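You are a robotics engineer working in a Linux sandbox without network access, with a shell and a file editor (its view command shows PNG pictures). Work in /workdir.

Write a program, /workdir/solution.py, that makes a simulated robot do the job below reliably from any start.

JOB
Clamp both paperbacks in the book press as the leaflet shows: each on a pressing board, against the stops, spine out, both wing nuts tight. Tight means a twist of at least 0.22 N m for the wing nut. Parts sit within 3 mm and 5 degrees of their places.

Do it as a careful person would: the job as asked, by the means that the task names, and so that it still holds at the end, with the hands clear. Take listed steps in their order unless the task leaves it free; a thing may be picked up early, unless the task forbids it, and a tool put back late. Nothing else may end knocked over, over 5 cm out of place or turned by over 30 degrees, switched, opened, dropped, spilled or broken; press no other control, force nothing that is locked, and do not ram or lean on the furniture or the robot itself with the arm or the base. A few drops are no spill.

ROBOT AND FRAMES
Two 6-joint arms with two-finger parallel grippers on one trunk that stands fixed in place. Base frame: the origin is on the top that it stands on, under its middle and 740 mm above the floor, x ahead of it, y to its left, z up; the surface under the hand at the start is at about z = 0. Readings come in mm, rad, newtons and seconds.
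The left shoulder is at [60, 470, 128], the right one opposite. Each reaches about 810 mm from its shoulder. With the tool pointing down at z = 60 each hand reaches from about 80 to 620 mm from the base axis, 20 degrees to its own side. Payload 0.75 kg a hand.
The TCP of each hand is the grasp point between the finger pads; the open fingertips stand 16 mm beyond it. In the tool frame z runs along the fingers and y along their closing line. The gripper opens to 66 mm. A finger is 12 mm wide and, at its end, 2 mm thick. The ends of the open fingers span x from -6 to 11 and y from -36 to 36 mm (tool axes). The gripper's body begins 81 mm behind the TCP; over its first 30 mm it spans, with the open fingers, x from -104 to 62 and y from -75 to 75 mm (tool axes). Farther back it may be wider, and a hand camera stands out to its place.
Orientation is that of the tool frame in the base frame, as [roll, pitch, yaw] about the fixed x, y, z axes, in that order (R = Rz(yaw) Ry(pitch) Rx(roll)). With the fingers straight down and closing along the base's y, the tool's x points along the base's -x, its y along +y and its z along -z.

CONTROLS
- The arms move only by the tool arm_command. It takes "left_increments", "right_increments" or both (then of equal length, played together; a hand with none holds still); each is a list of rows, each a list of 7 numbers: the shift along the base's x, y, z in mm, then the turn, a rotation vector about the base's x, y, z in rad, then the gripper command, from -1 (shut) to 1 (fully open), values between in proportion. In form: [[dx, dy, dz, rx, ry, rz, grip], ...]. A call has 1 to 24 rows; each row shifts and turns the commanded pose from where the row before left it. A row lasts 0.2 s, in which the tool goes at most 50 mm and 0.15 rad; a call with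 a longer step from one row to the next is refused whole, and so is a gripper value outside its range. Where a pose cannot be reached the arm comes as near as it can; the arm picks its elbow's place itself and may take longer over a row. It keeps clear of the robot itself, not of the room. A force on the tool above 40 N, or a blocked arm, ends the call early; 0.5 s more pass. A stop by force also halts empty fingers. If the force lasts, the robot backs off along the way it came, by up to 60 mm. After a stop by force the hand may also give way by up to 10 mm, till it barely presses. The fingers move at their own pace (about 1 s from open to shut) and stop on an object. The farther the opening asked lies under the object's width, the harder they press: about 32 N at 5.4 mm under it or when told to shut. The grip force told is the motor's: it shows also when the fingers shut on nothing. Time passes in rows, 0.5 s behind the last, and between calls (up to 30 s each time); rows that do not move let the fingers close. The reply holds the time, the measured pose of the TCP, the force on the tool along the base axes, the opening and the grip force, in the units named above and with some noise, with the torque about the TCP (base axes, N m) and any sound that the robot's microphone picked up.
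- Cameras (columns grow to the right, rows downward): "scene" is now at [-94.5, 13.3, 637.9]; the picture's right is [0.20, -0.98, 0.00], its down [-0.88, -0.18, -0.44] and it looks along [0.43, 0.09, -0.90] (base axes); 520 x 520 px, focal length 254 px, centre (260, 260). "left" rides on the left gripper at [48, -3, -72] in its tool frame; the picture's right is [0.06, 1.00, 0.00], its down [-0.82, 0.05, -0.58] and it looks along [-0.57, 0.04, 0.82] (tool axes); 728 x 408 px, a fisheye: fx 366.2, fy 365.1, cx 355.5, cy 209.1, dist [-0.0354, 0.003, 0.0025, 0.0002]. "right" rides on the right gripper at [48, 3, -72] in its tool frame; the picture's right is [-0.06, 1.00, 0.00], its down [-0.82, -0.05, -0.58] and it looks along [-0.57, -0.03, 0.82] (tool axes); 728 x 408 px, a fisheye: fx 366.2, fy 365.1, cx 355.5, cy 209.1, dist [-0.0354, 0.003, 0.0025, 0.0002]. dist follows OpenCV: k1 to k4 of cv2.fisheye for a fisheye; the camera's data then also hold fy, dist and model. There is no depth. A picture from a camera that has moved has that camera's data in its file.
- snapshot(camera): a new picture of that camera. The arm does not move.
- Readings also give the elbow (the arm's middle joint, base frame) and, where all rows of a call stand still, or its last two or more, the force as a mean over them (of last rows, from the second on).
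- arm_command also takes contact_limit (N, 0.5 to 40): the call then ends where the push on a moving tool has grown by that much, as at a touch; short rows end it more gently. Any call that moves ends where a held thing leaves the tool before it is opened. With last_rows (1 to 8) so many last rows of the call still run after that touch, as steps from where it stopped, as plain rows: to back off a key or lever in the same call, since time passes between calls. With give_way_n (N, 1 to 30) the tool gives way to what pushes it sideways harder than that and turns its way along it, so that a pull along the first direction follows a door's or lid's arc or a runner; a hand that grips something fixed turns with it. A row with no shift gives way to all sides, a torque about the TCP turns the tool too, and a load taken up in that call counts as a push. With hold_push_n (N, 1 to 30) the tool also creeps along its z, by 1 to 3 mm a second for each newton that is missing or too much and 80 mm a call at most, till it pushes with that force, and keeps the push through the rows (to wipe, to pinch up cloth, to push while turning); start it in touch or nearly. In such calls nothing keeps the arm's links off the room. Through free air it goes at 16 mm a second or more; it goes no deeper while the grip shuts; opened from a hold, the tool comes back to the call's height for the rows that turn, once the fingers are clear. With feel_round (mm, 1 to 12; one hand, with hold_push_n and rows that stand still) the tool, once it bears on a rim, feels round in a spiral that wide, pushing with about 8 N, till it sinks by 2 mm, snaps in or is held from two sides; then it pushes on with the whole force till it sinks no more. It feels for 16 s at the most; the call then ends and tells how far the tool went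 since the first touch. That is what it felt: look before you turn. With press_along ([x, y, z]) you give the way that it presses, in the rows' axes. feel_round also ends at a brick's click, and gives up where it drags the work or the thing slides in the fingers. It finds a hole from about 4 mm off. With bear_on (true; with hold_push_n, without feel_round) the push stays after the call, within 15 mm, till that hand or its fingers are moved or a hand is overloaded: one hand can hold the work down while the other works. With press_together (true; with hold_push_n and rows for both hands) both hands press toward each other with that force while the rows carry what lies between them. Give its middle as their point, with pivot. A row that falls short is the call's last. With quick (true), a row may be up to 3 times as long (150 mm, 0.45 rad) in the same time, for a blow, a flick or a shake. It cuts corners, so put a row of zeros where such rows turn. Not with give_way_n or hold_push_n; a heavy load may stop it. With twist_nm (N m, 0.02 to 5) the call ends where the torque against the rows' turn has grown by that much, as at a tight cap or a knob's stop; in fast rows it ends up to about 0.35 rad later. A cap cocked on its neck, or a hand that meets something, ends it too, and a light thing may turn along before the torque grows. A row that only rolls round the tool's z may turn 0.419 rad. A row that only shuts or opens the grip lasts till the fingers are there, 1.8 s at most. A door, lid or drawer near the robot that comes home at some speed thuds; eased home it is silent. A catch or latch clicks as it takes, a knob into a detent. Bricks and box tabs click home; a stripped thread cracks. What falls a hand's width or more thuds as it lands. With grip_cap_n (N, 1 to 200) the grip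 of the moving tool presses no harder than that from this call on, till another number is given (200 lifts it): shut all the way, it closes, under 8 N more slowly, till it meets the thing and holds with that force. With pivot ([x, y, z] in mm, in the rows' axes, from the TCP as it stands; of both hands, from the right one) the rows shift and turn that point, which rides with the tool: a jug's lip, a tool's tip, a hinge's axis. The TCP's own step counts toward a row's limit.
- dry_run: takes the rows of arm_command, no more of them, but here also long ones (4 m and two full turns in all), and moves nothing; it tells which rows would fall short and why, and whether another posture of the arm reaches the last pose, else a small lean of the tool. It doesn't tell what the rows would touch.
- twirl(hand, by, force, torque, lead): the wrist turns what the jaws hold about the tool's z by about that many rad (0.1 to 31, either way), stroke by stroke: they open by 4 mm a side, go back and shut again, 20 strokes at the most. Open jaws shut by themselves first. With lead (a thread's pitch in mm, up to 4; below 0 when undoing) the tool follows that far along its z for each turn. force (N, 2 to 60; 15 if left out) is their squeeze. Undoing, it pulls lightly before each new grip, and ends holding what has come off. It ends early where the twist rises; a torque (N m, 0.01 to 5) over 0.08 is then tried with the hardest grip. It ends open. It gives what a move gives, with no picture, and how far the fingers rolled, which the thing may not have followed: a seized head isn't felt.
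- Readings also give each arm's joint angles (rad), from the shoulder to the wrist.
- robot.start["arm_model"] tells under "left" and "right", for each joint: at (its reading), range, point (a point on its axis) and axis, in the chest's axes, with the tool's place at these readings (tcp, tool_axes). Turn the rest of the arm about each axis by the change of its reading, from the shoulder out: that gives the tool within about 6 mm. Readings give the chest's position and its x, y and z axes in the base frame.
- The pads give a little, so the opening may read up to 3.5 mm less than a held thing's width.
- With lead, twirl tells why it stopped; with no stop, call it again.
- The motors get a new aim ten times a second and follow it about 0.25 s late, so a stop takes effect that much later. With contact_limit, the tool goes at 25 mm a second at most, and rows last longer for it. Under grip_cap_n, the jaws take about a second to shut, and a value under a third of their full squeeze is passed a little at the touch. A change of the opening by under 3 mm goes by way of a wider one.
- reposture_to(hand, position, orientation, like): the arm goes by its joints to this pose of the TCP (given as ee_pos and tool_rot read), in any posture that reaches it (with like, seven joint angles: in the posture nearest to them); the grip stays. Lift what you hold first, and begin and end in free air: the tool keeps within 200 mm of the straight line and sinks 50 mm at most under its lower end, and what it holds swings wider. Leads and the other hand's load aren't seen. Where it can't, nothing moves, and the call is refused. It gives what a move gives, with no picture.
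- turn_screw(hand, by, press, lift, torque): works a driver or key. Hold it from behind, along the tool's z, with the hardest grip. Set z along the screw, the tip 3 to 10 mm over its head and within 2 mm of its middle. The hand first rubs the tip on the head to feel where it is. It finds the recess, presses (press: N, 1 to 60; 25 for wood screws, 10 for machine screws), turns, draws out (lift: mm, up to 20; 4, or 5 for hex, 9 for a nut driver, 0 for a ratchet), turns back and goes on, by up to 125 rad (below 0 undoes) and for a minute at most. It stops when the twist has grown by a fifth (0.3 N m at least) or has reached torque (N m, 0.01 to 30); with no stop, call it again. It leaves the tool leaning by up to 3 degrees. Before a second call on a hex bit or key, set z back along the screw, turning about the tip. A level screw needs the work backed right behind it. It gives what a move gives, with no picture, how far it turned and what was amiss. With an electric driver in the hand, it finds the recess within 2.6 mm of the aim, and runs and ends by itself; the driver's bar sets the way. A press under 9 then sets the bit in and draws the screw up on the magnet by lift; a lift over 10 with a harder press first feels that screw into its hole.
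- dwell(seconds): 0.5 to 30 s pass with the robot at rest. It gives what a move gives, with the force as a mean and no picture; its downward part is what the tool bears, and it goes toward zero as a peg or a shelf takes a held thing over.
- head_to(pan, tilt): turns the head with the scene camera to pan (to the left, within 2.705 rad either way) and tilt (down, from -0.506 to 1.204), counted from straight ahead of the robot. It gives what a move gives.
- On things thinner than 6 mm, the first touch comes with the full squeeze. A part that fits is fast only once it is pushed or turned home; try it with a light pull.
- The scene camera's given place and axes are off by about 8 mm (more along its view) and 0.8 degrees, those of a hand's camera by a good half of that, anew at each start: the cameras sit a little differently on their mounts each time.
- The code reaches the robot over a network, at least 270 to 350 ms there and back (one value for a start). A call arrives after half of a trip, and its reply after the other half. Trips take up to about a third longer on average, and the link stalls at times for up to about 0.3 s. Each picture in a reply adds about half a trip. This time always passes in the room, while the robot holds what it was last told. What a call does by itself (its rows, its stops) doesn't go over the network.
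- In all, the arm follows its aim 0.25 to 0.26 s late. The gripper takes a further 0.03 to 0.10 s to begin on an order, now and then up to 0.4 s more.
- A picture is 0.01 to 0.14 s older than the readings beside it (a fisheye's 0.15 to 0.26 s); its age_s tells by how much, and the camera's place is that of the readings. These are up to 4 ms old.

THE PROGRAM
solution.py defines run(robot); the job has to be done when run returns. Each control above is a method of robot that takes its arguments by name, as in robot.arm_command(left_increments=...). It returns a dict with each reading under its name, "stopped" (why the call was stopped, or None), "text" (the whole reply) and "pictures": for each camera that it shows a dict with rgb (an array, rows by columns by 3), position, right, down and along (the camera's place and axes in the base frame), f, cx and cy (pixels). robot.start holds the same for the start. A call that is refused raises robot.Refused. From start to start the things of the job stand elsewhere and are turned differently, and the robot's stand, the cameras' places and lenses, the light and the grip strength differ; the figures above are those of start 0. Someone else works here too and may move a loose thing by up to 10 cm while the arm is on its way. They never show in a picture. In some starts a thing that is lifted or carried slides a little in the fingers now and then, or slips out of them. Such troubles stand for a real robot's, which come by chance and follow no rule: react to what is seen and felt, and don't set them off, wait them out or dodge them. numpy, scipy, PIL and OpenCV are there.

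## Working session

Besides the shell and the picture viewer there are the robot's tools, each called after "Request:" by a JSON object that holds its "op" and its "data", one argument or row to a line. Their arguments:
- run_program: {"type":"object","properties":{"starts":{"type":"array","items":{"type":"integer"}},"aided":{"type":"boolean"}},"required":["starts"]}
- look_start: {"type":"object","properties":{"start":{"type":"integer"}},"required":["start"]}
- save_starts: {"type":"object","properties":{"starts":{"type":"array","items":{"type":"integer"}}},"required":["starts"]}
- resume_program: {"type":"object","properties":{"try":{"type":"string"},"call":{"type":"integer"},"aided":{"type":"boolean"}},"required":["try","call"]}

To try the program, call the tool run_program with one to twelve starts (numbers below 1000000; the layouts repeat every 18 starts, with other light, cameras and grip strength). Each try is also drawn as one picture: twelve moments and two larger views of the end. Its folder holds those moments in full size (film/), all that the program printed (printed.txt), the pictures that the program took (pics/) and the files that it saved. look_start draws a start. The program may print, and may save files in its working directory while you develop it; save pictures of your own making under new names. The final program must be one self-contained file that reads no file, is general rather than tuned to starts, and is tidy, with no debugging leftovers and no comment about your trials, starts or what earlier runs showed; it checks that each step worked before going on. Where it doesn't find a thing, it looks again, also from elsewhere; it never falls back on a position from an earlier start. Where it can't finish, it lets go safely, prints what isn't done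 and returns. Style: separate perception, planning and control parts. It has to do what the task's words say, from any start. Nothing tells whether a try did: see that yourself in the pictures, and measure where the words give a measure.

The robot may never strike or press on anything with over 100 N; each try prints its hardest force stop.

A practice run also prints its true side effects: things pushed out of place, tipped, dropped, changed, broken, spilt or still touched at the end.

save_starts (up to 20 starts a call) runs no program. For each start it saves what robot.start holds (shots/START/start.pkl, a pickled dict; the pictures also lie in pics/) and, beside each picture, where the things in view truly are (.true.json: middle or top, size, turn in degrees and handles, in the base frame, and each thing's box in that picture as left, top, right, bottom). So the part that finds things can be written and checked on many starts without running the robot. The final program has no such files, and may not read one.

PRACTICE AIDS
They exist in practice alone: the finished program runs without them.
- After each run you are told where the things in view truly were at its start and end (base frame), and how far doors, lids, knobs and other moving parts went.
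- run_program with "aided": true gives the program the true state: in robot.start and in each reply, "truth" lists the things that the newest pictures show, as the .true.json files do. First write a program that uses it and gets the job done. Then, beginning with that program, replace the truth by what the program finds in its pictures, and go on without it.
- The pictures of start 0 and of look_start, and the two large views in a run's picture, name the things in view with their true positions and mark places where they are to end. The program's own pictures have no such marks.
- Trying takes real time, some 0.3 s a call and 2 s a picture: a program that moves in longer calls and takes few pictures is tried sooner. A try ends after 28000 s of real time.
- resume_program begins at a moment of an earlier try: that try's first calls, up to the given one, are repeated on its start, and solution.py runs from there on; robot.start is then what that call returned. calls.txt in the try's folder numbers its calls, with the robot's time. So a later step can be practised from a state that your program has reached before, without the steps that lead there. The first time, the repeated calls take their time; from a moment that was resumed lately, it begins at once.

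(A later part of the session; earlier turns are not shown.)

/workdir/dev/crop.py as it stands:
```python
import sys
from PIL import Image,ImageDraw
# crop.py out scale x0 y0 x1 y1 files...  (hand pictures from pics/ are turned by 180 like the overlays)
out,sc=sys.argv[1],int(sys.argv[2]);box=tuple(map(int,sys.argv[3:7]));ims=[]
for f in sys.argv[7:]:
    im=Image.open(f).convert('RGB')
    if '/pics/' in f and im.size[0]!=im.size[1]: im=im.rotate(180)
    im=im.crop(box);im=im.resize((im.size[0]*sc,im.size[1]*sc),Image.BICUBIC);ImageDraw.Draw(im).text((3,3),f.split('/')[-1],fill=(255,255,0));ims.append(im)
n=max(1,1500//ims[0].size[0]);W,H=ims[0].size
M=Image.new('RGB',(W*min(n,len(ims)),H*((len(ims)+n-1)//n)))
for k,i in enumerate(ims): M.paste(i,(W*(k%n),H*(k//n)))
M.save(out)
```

View /tmp/m.png

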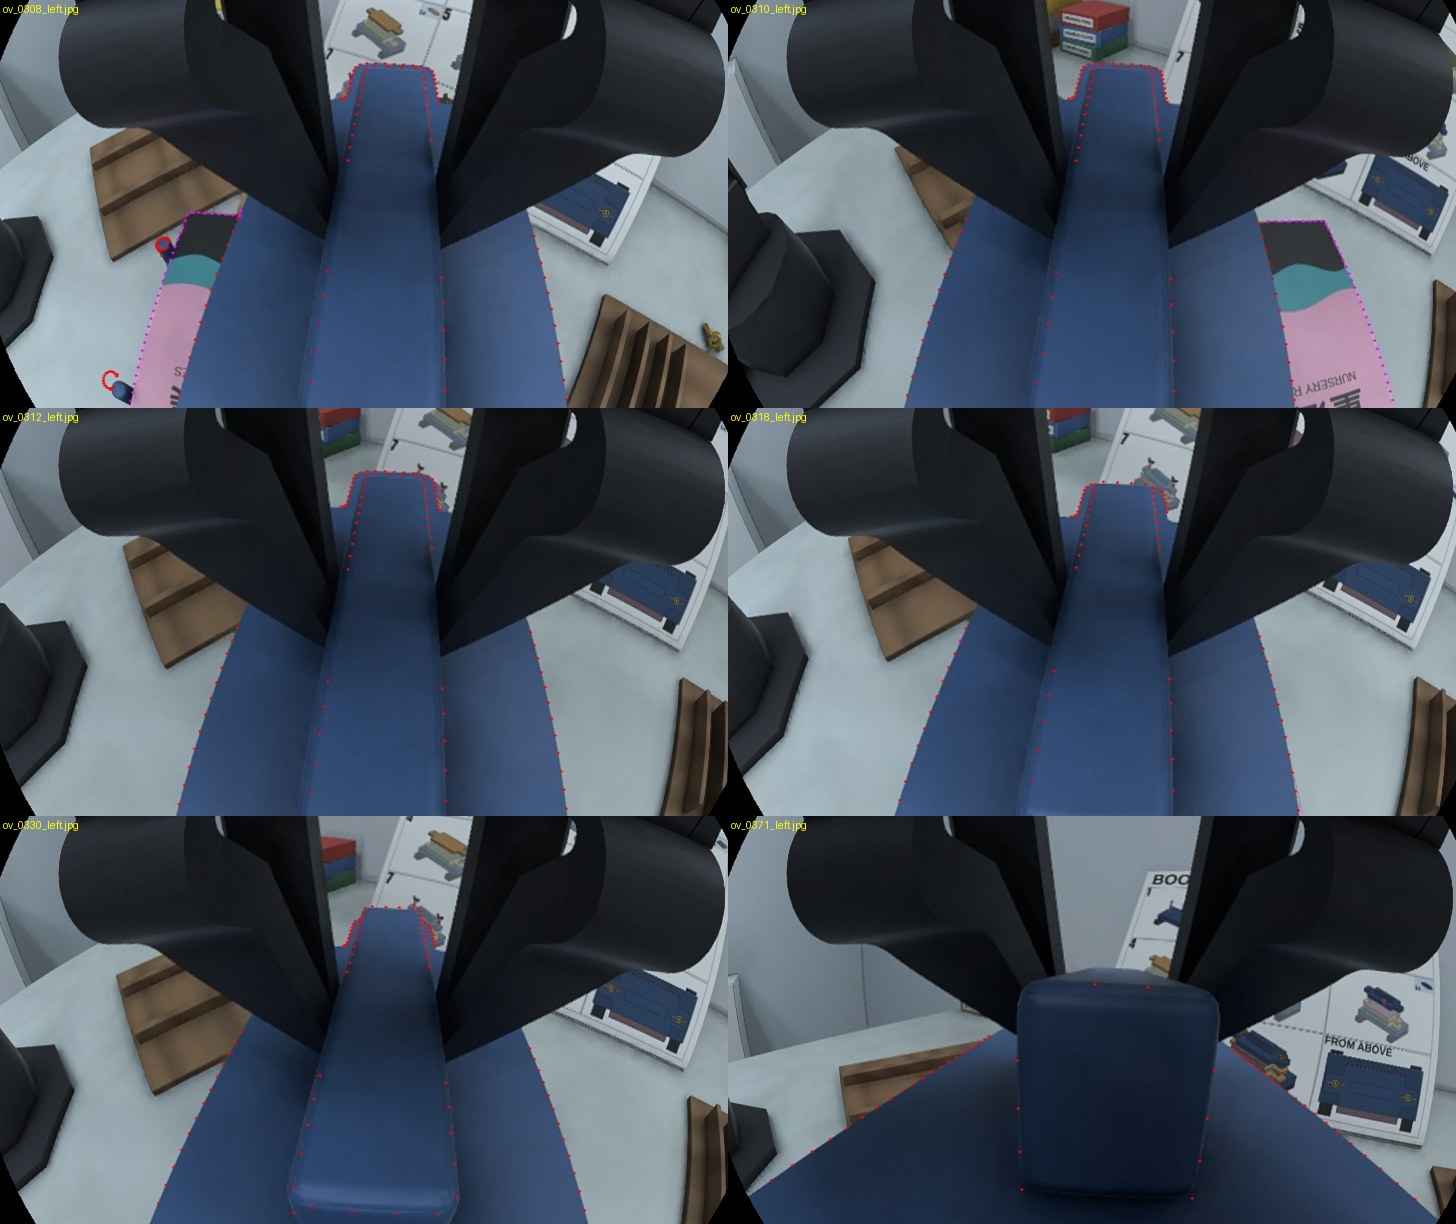

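```bash
cd /workdir && grep -n " press \(OK\|FAIL\)" runs/027_start49/log.txt | awk -F'[][]' '$2>200 && $2<313' | cut -c1-170 | tail -12; sed -n 301,319p runs/027_start49/log.txt | cut -c1-190
```

```text
232:[226]  see left press OK (208 0.83 0.81) chi 0 d [ 0.1 -0.3 -0.  -0.  -0.1 -0. ] at [266.6 147.8  66.5] yaw 37.6 up [ 0.1  0.  57.3] 
240:[231]  see right press OK (161 0.81 0.82) chi 4 d [-0.2 -0.5 -0.3  0.2 -0.2  0.2] at [266.6 147.8  66.5] yaw 37.6 up [ 0.1  0.  57.3] 
246:[239]  see right press OK (158 0.88 0.86) chi 10 d [-0.2 -0.5 -0.9  0.8  0.3 -0. ] at [266.7 147.8  66.4] yaw 37.6 up [ 0.1  0.  57.3] 
254:[244]  see left press OK (297 0.82 0.62) chi 6 d [-0.4  0.9 -0.2 -0.2  0.  -0.3] at [266.7 147.8  66.4] yaw 37.6 up [ 0.1  0.  57.3] 
260:[253]  see left press OK (220 0.86 0.76) chi 1 d [ 0.3  0.5 -0.3  0.  -0.1 -0.1] at [266.6 147.8  66.4] yaw 37.6 up [ 0.1  0.  57.3] 
268:[258]  see right press OK (123 0.86 0.80) chi 3 d [ 0.4 -0.1  0.1 -0.3 -0.2  0.3] at [266.7 147.9  66.4] yaw 37.6 up [ 0.1  0.  57.3] 
274:[266]  see right press OK (160 0.81 0.76) chi 0 d [-0.3 -0.1 -0.2  0.1 -0.   0.1] at [266.7 147.9  66.4] yaw 37.6 up [ 0.1  0.  57.3] 
284:[270]  see scene press OK (405 0.94 0.59) chi 0 d [ 0.3  0.1 -0.1  0.   0.1 -0. ] at [266.7 147.9  66.4] yaw 37.6 up [ 0.1  0.  57.3] 
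303:[305]  see scene press OK (401 0.62 0.33) (412 0.68 0.32) chi 133 d [-1.9  8.6  1.  -0.1  0.1 -4.7] at [259.8 153.4  67.1] yaw 32.8 up [ 0.2  0.1 57.3] 
305:[308]  see left press OK (29 0.62 0.62) chi 7 d [ 1.2 -1.  -6.  -0.4  0.1  0.3] at [261.5 154.3  62.9] yaw 32.9 up [ 0.1  0.1 57.3] 
313:[310]  see left press FAIL (0 0.00 0.00) chi 0 d [-0.  0.  0.  0.  0.  0.] at [261.5 154.3  62.9] yaw 32.9 up [ 0.1  0.1 57.3] 
321:[312]  see left press FAIL (0 0.00 0.00) chi 0 d [-0. -0.  0.  0.  0.  0.] at [261.5 154.3  62.9] yaw 32.9 up [ 0.1  0.1 57.3] 
[304]  see left platen OK (84 0.85 0.97) chi 0 d [ 0.2  0.4 -0.4 -0.1  0.1  0. ] at [128.  -87.6  47.5] yaw 90.2 up [-0.5 -1.5 57.3] held [ 1.1  0.4  1.9 -0.1  0.3 -0.1]
[304] hold left at [128.4 -89.3  60.6]  F [  0.5   2.1 -10.9] T [-0.28  0.03 -0.02] gap 21.4 25.0
[305]  see scene press OK (401 0.62 0.33) (412 0.68 0.32) chi 133 d [-1.9  8.6  1.  -0.1  0.1 -4.7] at [259.8 153.4  67.1] yaw 32.8 up [ 0.2  0.1 57.3] 
[308]  see left platen OK (84 0.81 0.94) chi 0 d [ 0.1  0.   0.1 -0.1  0.   0. ] at [302.5  88.3 193.7] yaw -147.2 up [-0.4  1.9 57.3] held [ 1.2  0.4  1.9 -0.2  0.3 -0.1]
[308]  see left press OK (29 0.62 0.62) chi 7 d [ 1.2 -1.  -6.  -0.4  0.1  0.3] at [261.5 154.3  62.9] yaw 32.9 up [ 0.1  0.1 57.3] 
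[308]  see left pressing board FAIL (0 0.00 0.00) chi 0 d [-0.  0. -0.  0.  0.  0.] at [260.7 154.2  50.9] yaw 32.7 up [ 0.3 -0.1 57.3] 
[308]  see left green paperback FAIL (0 0.00 0.00) chi 0 d [0. 0. 0. 0. 0. 0.] at [265.6 149.5  65.3] yaw 32.5 up [ 0.3  0.1 57.3] 
[308]  see left pressing board FAIL (2 1.00 -0.21) chi 0 d [-0.1 -0.1  0.1 -0.   0.1 -0.1] at [262.5 154.5  80.4] yaw 33.4 up [ 0.1  0.2 57.3] 
[308]  see left pink paperback FAIL (34 0.91 0.43) chi 49 d [ 2.5 -2.5 -1.7 -0.3 -3.2  2.1] at [265.3 150.4  93.1] yaw 32.8 up [ 0.2  0.1 57.3] 
[308] hold left at [303.5  90.7 207.8]  F [-8.9 14.5 -8.3] T [0.26 0.13 0.03] gap 21.4 25.1
[308]    in press platen [ -1.3 -77.8 177.2   0.7   2.4 179.8] holes [176.5 177.9]
[310]  see left platen OK (85 0.76 0.93) chi 1 d [ 0.3  0.1  0.1 -0.2  0.1 -0. ] at [220.3 218.1 180.1] yaw -147.1 up [-0.2  0.4 57.3] held [ 1.3  0.3  1.9 -0.3  0.3 -0.1]
[310]  see left press FAIL (0 0.00 0.00) chi 0 d [-0.  0.  0.  0.  0.  0.] at [261.5 154.3  62.9] yaw 32.9 up [ 0.1  0.1 57.3] 
[310]  see left pressing board FAIL (0 0.00 0.00) chi 0 d [ 0. -0. -0.  0.  0.  0.] at [260.7 154.2  50.9] yaw 32.7 up [ 0.3 -0.1 57.3] 
[310]  see left green paperback FAIL (0 0.00 0.00) chi 0 d [0. 0. 0. 0. 0. 0.] at [265.6 149.5  65.3] yaw 32.5 up [ 0.3  0.1 57.3] 
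[310]  see left pressing board FAIL (0 0.00 0.00) chi 0 d [0. 0. 0. 0. 0. 0.] at [262.5 154.5  80.4] yaw 33.4 up [ 0.1  0.2 57.3] 
[310]  see left pink paperback FAIL (34 0.94 0.41) chi 57 d [ 0.2 -3.3  7.8 -1.1  3.   2.1] at [265.3 150.4  93.1] yaw 32.8 up [ 0.2  0.1 57.3] 
[310] hold left at [221.3 219.4 193.1]  F [  7.3 -11.8   2.3] T [0.25 0.15 0.06] gap 21.4 24.9
[310]    in press platen [ -0.2  75.6 162.7  -0.2   0.6 180. ] holes [162.9 162.5]
```

```bash
cd /workdir && ls runs/027_start49/pics | grep scene.png | tr '\n' ' '; python dev/crop.py /tmp/m.png 3 100 130 340 370 runs/027_start49/ov_0270_scene.jpg runs/027_start49/ov_0305_scene.jpg; grep -h "see scene press" runs/02[57]_start*/log.txt | sed -E 's/.*press (OK|FAIL) (\([^)]*\)( \([^)]*\))?) chi ([0-9]+).*/\1 \2 \4/' | awk '{n=$NF; if (n>12 || $1=="FAIL") print}' | head -40; grep -h "see scene press" runs/02[57]_start*/log.txt | wc -l
```

```text
000_scene.png 010_scene.png 059_scene.png 114_scene.png 161_scene.png 215_scene.png 310_scene.png 347_scene.png 466_scene.png 472_scene.png 479_scene.png 485_scene.png [104]  see scene pressing board OK (251 0.98 0.85) chi 0 d [-3.   1.   3.5  0.6  0.4 -0.2] at [295.1 474.9  22. ] yaw 72.0 up [-2.2 -0.1 57.3] 
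[110]  see scene pressing board OK (251 0.98 0.84) chi 0 d [-1.6  0.6  1.8  0.3  0.2 -0.1] at [294.9 473.3  23.4] yaw 72.0 up [-2.  -0.1 57.3] 
[117]  see scene pressing board OK (251 0.98 0.84) chi 0 d [-1.   0.4  1.   0.2  0.1 -0. ] at [294.7 472.6  24. ] yaw 71.9 up [-1.9 -0.1 57.3] 
[ 74]  see scene pressing board OK (252 0.92 0.78) chi 0 d [ 1.7 -0.4  2.1 -0.3 -0.2 -0. ] at [265.6 425.1  30.4] yaw -116.4 up [-1.9  0.9 57.3] 
[ 87]  see scene pressing board OK (253 0.89 0.86) chi 0 d [ 1.3 -1.8  2.4 -0.1 -0.3 -0.3] at [370.4 335.1  19.9] yaw -90.7 up [-0.5 -0.8 57.3] 
[ 72]  see scene pressing board OK (252 0.94 0.79) chi 0 d [ 0.5 -0.4  0.7 -0.1 -0.1 -0. ] at [265.3 457.   24.2] yaw -101.1 up [-1.5 -0.3 57.3] 
[ 92]  see scene pressing board OK (250 0.95 0.83) chi 0 d [-0.9  2.5  3.   0.5  0.4 -0.3] at [290.8 395.8  26. ] yaw 112.8 up [-1.1 -0.9 57.3] 
[ 78]  see scene pressing board OK (251 0.91 0.81) chi 0 d [-2.1  1.7  3.3  0.3  0.4 -0.2] at [236.6 410.1  22.3] yaw 85.8 up [-1.1 -1.3 57.3] 
OK (499 0.93 0.71) 17
[ 79]  see scene pressing board OK (253 0.90 0.87) chi 0 d [ 1.6 -1.7  2.6 -0.3 -0.3 -0.2] at [343.9 399.3  21.3] yaw -89.1 up [-0.3 -0.9 57.3] 
[ 92]  see scene pressing board OK (252 0.95 0.82) chi 0 d [ 1.4 -0.8  1.8 -0.2 -0.2 -0.1] at [284.3 474.   25.5] yaw -101.4 up [-1.   0.1 57.3] 
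[ 94]  see scene pressing board OK (252 0.95 0.82) chi 0 d [ 0.8 -0.5  1.  -0.1 -0.1 -0. ] at [283.7 473.5  26.4] yaw -101.4 up [-0.9  0.2 57.3] 
[115]  see scene pressing board OK (252 0.95 0.82) chi 0 d [ 0.5 -0.3  0.7 -0.1 -0.1 -0. ] at [283.4 472.7  27.1] yaw -101.5 up [-0.8  0.2 57.3] 
[117]  see scene pressing board OK (252 0.95 0.83) chi 0 d [ 0.4 -0.2  0.5 -0.  -0.  -0. ] at [283.1 472.5  27.5] yaw -101.5 up [-0.8  0.2 57.3] 
[ 69]  see scene pressing board OK (253 0.81 0.85) chi 0 d [ 0.5 -0.5  0.8 -0.  -0.1 -0. ] at [357.6 384.3  23.7] yaw -93.7 up [-0.8 -0.7 57.3] 
[ 80]  see scene pressing board OK (251 0.98 0.85) chi 0 d [ 1.3 -0.6  1.5 -0.1 -0.1 -0.1] at [294.7 474.6  23.3] yaw -107.9 up [-1.3 -0.4 57.3] 
[ 72]  see scene pressing board OK (252 0.96 0.83) chi 0 d [ 1.4 -0.3  1.7 -0.  -0.2 -0. ] at [264.3 426.3  30.5] yaw -116.1 up [-1.3  0.5 57.3] 
[ 91]  see scene pressing board OK (253 0.84 0.84) chi 0 d [ 0.2 -0.2  0.4  0.  -0.1 -0. ] at [250.1 336.2  22.9] yaw -90.7 up [-0.8 -0.9 57.3] 
[ 76]  see scene pressing board OK (250 0.90 0.86) chi 0 d [ 2.3 -2.   2.9  0.3 -0.3 -0.2] at [386.6 436.9  18.5] yaw -100.7 up [-0.  -1.1 57.3] 
[ 10]  see scene pressing board OK (251 0.88 0.87) chi 2 d [ 2.  -3.5  3.5 -0.2  0.1 -0. ] at [408.4 431.5  19.1] yaw 112.5 up [ 0.2 -0.5 57.3] 
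[ 10]  see scene pressing board OK (251 0.88 0.86) chi 0 d [-0.2  1.   0.7  0.1  0.1  0.1] at [297.3 386.8  21.8] yaw 111.9 up [-0.7 -0.4 57.3] 
[ 74]  see scene pressing board OK (250 0.94 0.79) chi 0 d [-0.2  0.2  0.2  0.1  0.2 -0.1] at [291.5 393.5  26.2] yaw 112.9 up [-1.  -0.8 57.3] 
OK (401 0.62 0.33) (412 0.68 0.32) 133
OK (406 0.74 0.27) (370 0.95 0.55) 214
[ 74]  see scene pressing board OK (253 0.93 0.83) chi 0 d [-1.4  1.2  2.3  0.5  0.2 -0.1] at [226.3 399.1  22.6] yaw 91.0 up [-1.1 -1.  57.3] 
261
```

View /tmp/m.png

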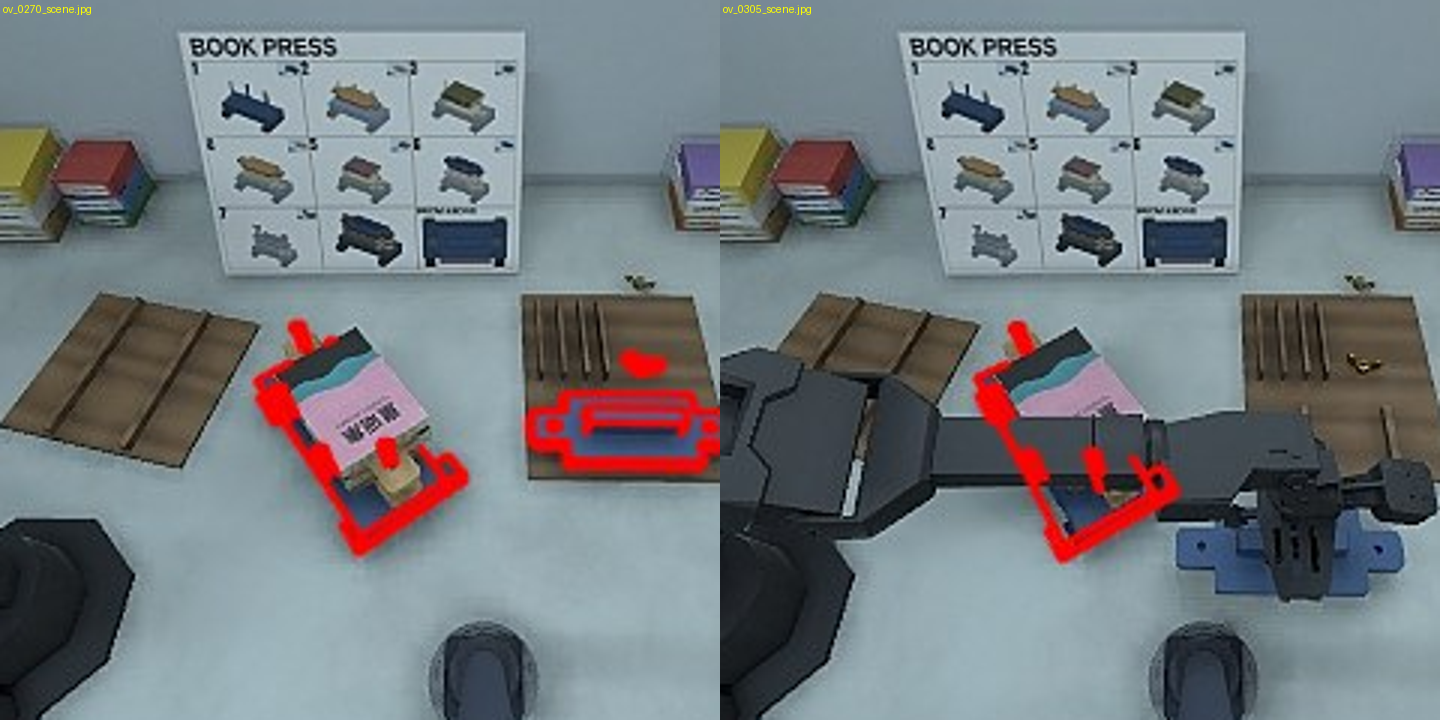

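```bash
cd /workdir && cat mk.sh && wc -l src/* dev/dbg.py && cat src/a_geom.py src/b_parts.py
```

```text
#!/bin/bash
cd /workdir; cat src/a_geom.py src/b_parts.py src/b2_things.py src/c_vision.py src/e_world.py src/e2_eyes.py src/d_kin.py src/g_route.py src/i_plan.py src/f_drive.py src/h_hand.py src/j_skills.py src/k_job.py dev/dbg.py "$@" > solution.py; python -m py_compile solution.py
   117 src/a_geom.py
    42 src/b2_things.py
   232 src/b_parts.py
   320 src/c_vision.py
    62 src/d_kin.py
   109 src/e2_eyes.py
   140 src/e_world.py
   115 src/f_drive.py
   114 src/g_route.py
    78 src/h_hand.py
   229 src/i_plan.py
   217 src/j_skills.py
   379 src/k_job.py
   126 dev/dbg.py
  2280 total
import collections
import contextlib
import functools
import itertools

import cv2
import numpy as np
from scipy.spatial.transform import Rotation

DEG = np.pi / 180
X, Y, Z = np.eye(3)
HANDS = ("left", "right")


# ============================================================================
# Geometry: poses are 4 x 4 matrices, lengths mm, angles rad
# ============================================================================

def shift(*vector):
    pose = np.eye(4)
    pose[:3, 3] = vector[0] if len(vector) == 1 else vector
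    return pose


def turn(rotation_vector, about=(0, 0, 0)):
    pose = np.eye(4)
    pose[:3, :3] = cv2.Rodrigues(np.array(rotation_vector, float))[0]
    pose[:3, 3] = about - pose[:3, :3] @ about
    return pose


def from_axes(x, y, z, origin):
    pose = np.eye(4)
    pose[:3] = np.column_stack([x, y, z, origin])
    return pose


def inverse(pose):
    result = np.eye(4)
    result[:3, :3] = pose[:3, :3].T
    result[:3, 3] = -pose[:3, :3].T @ pose[:3, 3]
    return result


def carry(pose, points):
    return np.asarray(points, float) @ pose[:3, :3].T + pose[:3, 3]


def rotation_of(pose):
    return Rotation.from_matrix(pose[:3, :3]).as_rotvec()


def from_twist(twist):
    return shift(twist[:3]) @ turn(twist[3:])


def to_twist(pose):
    return np.concatenate([pose[:3, 3], rotation_of(pose)])


def adjoint(pose):
    """Matrix that takes a twist from a pose's own frame to its parent's."""
    result = np.zeros((6, 6))
    result[:3, :3] = result[3:, 3:] = pose[:3, :3]
    result[:3, 3:] = np.cross(pose[:3, 3], pose[:3, :3].T).T
    return result


def spread(mm, degrees, frame=None):
    """Covariance of a twist with these deviations along and about a frame's axes."""
    sigma = np.concatenate([np.broadcast_to(mm, 3), np.broadcast_to(degrees, 3) * DEG])
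    root = np.diag(sigma) if frame is None else adjoint(frame) * sigma
    return root @ root.T


def unit(vectors):
    vectors = np.asarray(vectors, float)
    return vectors / np.maximum(np.linalg.norm(vectors, axis=-1, keepdims=True), 1e-9)


def wrap(angle, period=2 * np.pi):
    return (angle + period / 2) % period - period / 2


def yaw_of(pose):
    return np.arctan2(pose[1, 0], pose[0, 0])


def flat(x, y, z, yaw):
    return shift(x, y, z) @ turn(yaw * Z)


def levelled(pose, height=None):
    return flat(pose[0, 3], pose[1, 3], pose[2, 3] if height is None else height, yaw_of(pose))


def angle_between(a, b):
    return np.arccos(np.clip(unit(a) @ unit(b), -1, 1))


def blend(a, b, share):
    """The pose that share of the straight way from a to b."""
    pose = turn(share * rotation_of(b @ inverse(a))) @ a
    pose[:3, 3] = (1 - share) * a[:3, 3] + share * b[:3, 3]
    return pose


def separation(a, b):
    """Distance and angle between two poses."""
    return np.linalg.norm(a[:3, 3] - b[:3, 3]), np.linalg.norm(rotation_of(a @ inverse(b)))


def pointing(origin, closing, along):
    """The tool pose whose fingers point along one direction and close along another."""
    return from_axes(np.cross(closing, along), closing, along, origin)


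# ============================================================================
# The things of the job and the robot's hand, each in its own frame
# ============================================================================

class Shape:
    """Edge samples to match with pictures, and boxes that stand for the solid.

    A row of edges holds a point, the tangent, the normals of the two faces, whether
    the edge shows only as an outline, and whether it borders the shape's colour.
    """

    def __init__(self, colour=None, step=5.0):
        self.colour, self.step = colour, step
        self.edges, self.boxes = np.zeros((0, 14)), np.zeros((0, 2, 3))

    def line(self, a, b, one, other, smooth=False, tinted=True):
        a, b = np.array(a, float), np.array(b, float)
        count = max(1, round(np.linalg.norm(b - a) / self.step))
        points = a + np.outer((np.arange(count) + 0.5) / count, b - a)
        rest = np.tile([*unit(b - a), *one, *other, smooth, tinted], (count, 1))
        self.edges = np.vstack([self.edges, np.hstack([points, rest])])

    def border(self, a, b, face, outward, tinted=True):
        """An edge that is an outline from wherever the face is seen."""
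        self.line(a, b, face, 0.1 * np.asarray(outward) - face, tinted=tinted)

    def prism(self, outline, low, high, frame=np.eye(4), tinted=True, foot=True):
        up = frame[:3, 2]
        bottom, top = (carry(frame, [(x, y, z) for x, y in outline]) for z in (low, high))
        sides = np.cross(unit(top - np.roll(top, 1, axis=0)), up)
        for i in range(len(outline)):
            self.line(top[i - 1], top[i], up, sides[i], tinted=tinted)
            if foot:
                self.line(bottom[i - 1], bottom[i], -up, sides[i], tinted=tinted)
            corner = np.cross(sides[i - 1], sides[i]) @ up
            if corner > 0:
                self.line(bottom[i - 1], top[i - 1], sides[i - 1], sides[i], corner < 0.55, tinted)

    def solid(self, one, other):
        self.boxes = np.vstack([self.boxes, [np.sort([one, other], axis=0)]])

    def block(self, one, other, **options):
        (x0, y0, z0), (x1, y1, z1) = np.sort([one, other], axis=0)
        self.prism([(x0, y0), (x1, y0), (x1, y1), (x0, y1)], z0, z1, **options)
        self.solid(one, other)

    def rod(self, x, y, radius, low, high, **options):
        self.prism(circle(x, y, radius), low, high, **options)
        for a, b in ((0.92, 0.38), (0.38, 0.92), (0.7, 0.7)):
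            self.solid((x - a * radius, y - b * radius, low), (x + a * radius, y + b * radius, high))

    def hole(self, x, y, radius, height, facing=Z):
        rim = circle(x, y, radius)
        for i in range(len(rim)):
            self.line((*rim[i - 1], height), (*rim[i], height), facing, facing, tinted=False)

    def hull(self):
        """Points along the edges of the boxes."""
        points = []
        for low, high in self.boxes:
            ticks = [np.linspace(a, b, int((b - a) / 14) + 2) for a, b in zip(low, high)]
            grid = np.array(list(itertools.product(*ticks)))
            points.append(grid[(np.isclose(grid, low) | np.isclose(grid, high)).sum(1) >= 2])
        return np.vstack(points)

    def bounds(self):
        return np.array([self.boxes[:, 0].min(0), self.boxes[:, 1].max(0)])


def circle(x, y, radius, count=20):
    angles = np.arange(count) * 2 * np.pi / count
    return np.column_stack([x + radius * 1.008 * np.cos(angles), y + radius * 1.008 * np.sin(angles)])


def rounded(corners, radii):
    """The outline through right-angled corners, each rounded off."""
    corners, outline = np.array(corners, float), []
    for i, (corner, radius) in enumerate(zip(corners, radii)):
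        back, ahead = unit(corners[i - 1] - corner), unit(corners[(i + 1) % len(corners)] - corner)
        outline += [corner + radius * (back * (1 - np.sin(t)) + ahead * (1 - np.cos(t)))
                    for t in np.linspace(0, np.pi / 2, 4)]
    return outline


STUD_X, STUD_TOP, THREAD_END, STOP_Y, BED = 90.0, 134.0, 102.0, 47.0, 50.0
BOARD_THICK, PLATEN_THICK, BOOK_LENGTH, BOOK_WIDTH = 9.0, 16.0, 148.0, 105.0
BOOK_THICK = {"green": 20.0, "pink": 17.0}
HANDLE_TOP, NUT_SPAN, NUT_HEIGHT, PITCH, THREAD_START = 42.0, 43.0, 24.0, 1.25, 128.0
FINGERTIP = 16.0


def press_shape():
    """The origin is on the table between the studs; y points to the stops."""
    shape = Shape("blue")
    shape.block((-120.2, -44, 23.7), (120.2, 62, BED - 1.7))
    for side in (-1, 1):
        shape.block((side * 86.5, -70, 0), (side * 115, 70, 23.7), tinted=False)
        shape.rod(side * STUD_X, 0, 3.9, BED, STUD_TOP - 1, tinted=False, foot=False)
        shape.hole(side * STUD_X, 0, 3, STUD_TOP)
        shape.rod(side * 45, STOP_Y + 5, 4.8, BED, 111, foot=False)
    return shape


def eared_shape(colour, thickness):
    """A plate with an ear at each end and a hole in each ear; the origin is under its middle."""
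    shape = Shape(colour)
    half = [(76, -44), (76, -20), (116, -20), (116, 20), (76, 20), (76, 44)]
    shape.prism(rounded(half + [(-x, -y) for x, y in half], (4, 3, 8, 8, 3, 4) * 2), 0, thickness)
    shape.solid((-75, -43, 0), (75, 43, thickness))
    shape.solid((-114, -19, 0), (114, 19, thickness))
    for side in (-1, 1):
        shape.hole(side * STUD_X, 0, 4.7, thickness)
        shape.hole(side * STUD_X, 0, 4.7, 0, -Z)
    return shape


def platen_shape():
    shape = eared_shape("blue", PLATEN_THICK)
    shape.block((-54.5, -9.7, PLATEN_THICK), (54.5, 9.7, HANDLE_TOP), foot=False, tinted=False)
    return shape


def book_shape(colour):
    """The origin is in the middle; the spine faces -y and the front cover +z."""
    shape = Shape(colour)
    half = np.array([BOOK_LENGTH, BOOK_WIDTH, BOOK_THICK[colour]]) / 2
    shape.block(-half, half)
    return shape


def nut_shape():
    """The origin is under the hub; the wings stand along x."""
    shape = Shape("brass", 1.8)
    shape.rod(0, 0, 7.95, 0, 11.6)
    shape.hole(0, 0, 4.25, 11.6)
    shape.hole(0, 0, 4.25, 0, -Z)
    wing = [(7.8, 2.9), (16.1, 6.0), (21.5, 14.3), (21.5, 21.2), (18.3, 24), (13.3, 24), (7.8, 11.7)]
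    for side in (-1, 1):
        shape.prism(wing, -2, 2, from_axes(side * X, Z, -side * Y, 0 * Z))
        shape.solid((side * 12.5, -2, 13), (side * 21, 2, 22))
        shape.solid((side * 7, -2, 6), (side * 16, 2, 13))
    return shape


RACK_SLOTS = {"green": (-85, 55), "pink": (-29.5, 55)}


def rack_shape():
    """The parts holder: a plate with ribs on either side of each book, and two rails."""
    shape = Shape("wood")
    shape.prism([(-120, -140), (120, -140), (120, 140), (-120, 140)], 0, 8)
    shape.solid((-120, -140, 0), (120, 140, 5))
    for (colour, (x, y)), side in itertools.product(RACK_SLOTS.items(), (-1, 1)):
        middle = x + side * (BOOK_THICK[colour] / 2 + 4)
        shape.block((middle - 2.5, y - 60, 8), (middle + 2.5, y + 60, 30), tinted=False, foot=False)
    for side in (-1, 1):
        shape.block((side * 45.5, -127, 8), (side * 54.5, -49, 22), tinted=False, foot=False)
    return shape


def leaflet_shape():
    """A sheet that leans back on its stand and faces -y."""
    shape = Shape()
    for low in range(0, 265, 38):
        shape.solid((-210, low / 2 - 100, low), (210, 96, low + 38))
    return shape


def leaflet_marks(across, up):
    """Points on the leaflet that lie so far from the middle of each of its nine drawings."""
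    cells = [(x + across, y + up, 0) for x in (-135, 0, 135) for y in (46, 129, 212)]
    return carry(shift(0, -96, 0) @ turn(63 * DEG * X), cells)


MOUNTS = {"left": from_twist([47.3, -2.8, -71.1, -0.4901, -0.4617, 1.4598]),
          "right": from_twist([47.6, 2.9, -72.1, -0.4691, -0.4980, 1.5748])}
FINGER = np.array([(7.29, 0.53, 16.0), (-2.61, 0.53, 16.0), (-24.26, 6.29, -46.2), (7.29, 2.91, 16.0),
                   (15.72, 21.12, -26.2), (17.6, 25.4, -37.2), (25, 26.4, -45.2), (27, 26.4, -56), (22, 6.3, -60),
                   (-30, 7, -70), (-24, 27, -60)])
FINGER_ENDS, FINGER_TAPER = FINGER[[1, 0]] * (1, 0, 1), 19 * DEG


def on_finger(points, gap, side):
    return (np.asarray(points) + gap / 2 * Y) * (1, side, 1)


def fingers_shape(gap):
    """The outline of the fingers as the hand's own camera sees it, in the tool frame."""
    shape = Shape("finger", 2.0)
    for side in (-1, 1):
        corners = on_finger(FINGER, gap, side)
        for a, b, outward in ((0, 1, Z), (1, 2, -side * Y), (0, 3, Z), (3, 4, side * Y), (4, 5, side * Y)):
            shape.border(corners[a], corners[b], unit(MOUNTS["left"][:3, 3] - corners[a]), outward)
        window = on_finger([(7.76, 6.88, -39.2), (9.15, 6.88, -44.4), (19.14, 6.88, -54.7)], gap, side)
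        for a, b in zip(window, window[1:]):
            shape.border(a, b, unit(MOUNTS["left"][:3, 3] - a), Z, tinted=False)
    return shape


@functools.cache
def hand_shape(gap):
    """The room that a hand takes, in the tool frame."""
    shape = Shape()
    steps = (16, 10, 2, -8, -20, -36, -81)
    for side, (front, back) in itertools.product((-1, 1), zip(steps, steps[1:])):
        depth = min(FINGERTIP - back, 60)
        shape.solid(*on_finger([(-3 - 0.35 * depth, 0, back), (7.5 + 0.2 * depth, 3 + 0.44 * depth, front)], gap, side))
    shape.solid((-40, -75, -125), (40, 75, -81))
    shape.solid((-104, -30, -150), (62, 30, -81))
    shape.solid((34, -22, -81), (62, 22, -62))
    shape.solid((-36, -36, -235), (36, 36, -111))
    return shape


def forearm_shape(length):
    shape = Shape()
    shape.solid((-32, -36, -30), (32, 36, length + 20))
    return shape


def body_shape(shoulders):
    """The camera's mast and the feet of the arms, in the base frame."""
    shape = Shape()
    shape.solid((-46, -46, 0), (46, 46, 45))
    shape.solid((-40, -24, 45), (24, 24, 720))
    for x, y, z in shoulders:
        shape.rod(x, y, 100, 0, z + 20)
    return shape
```

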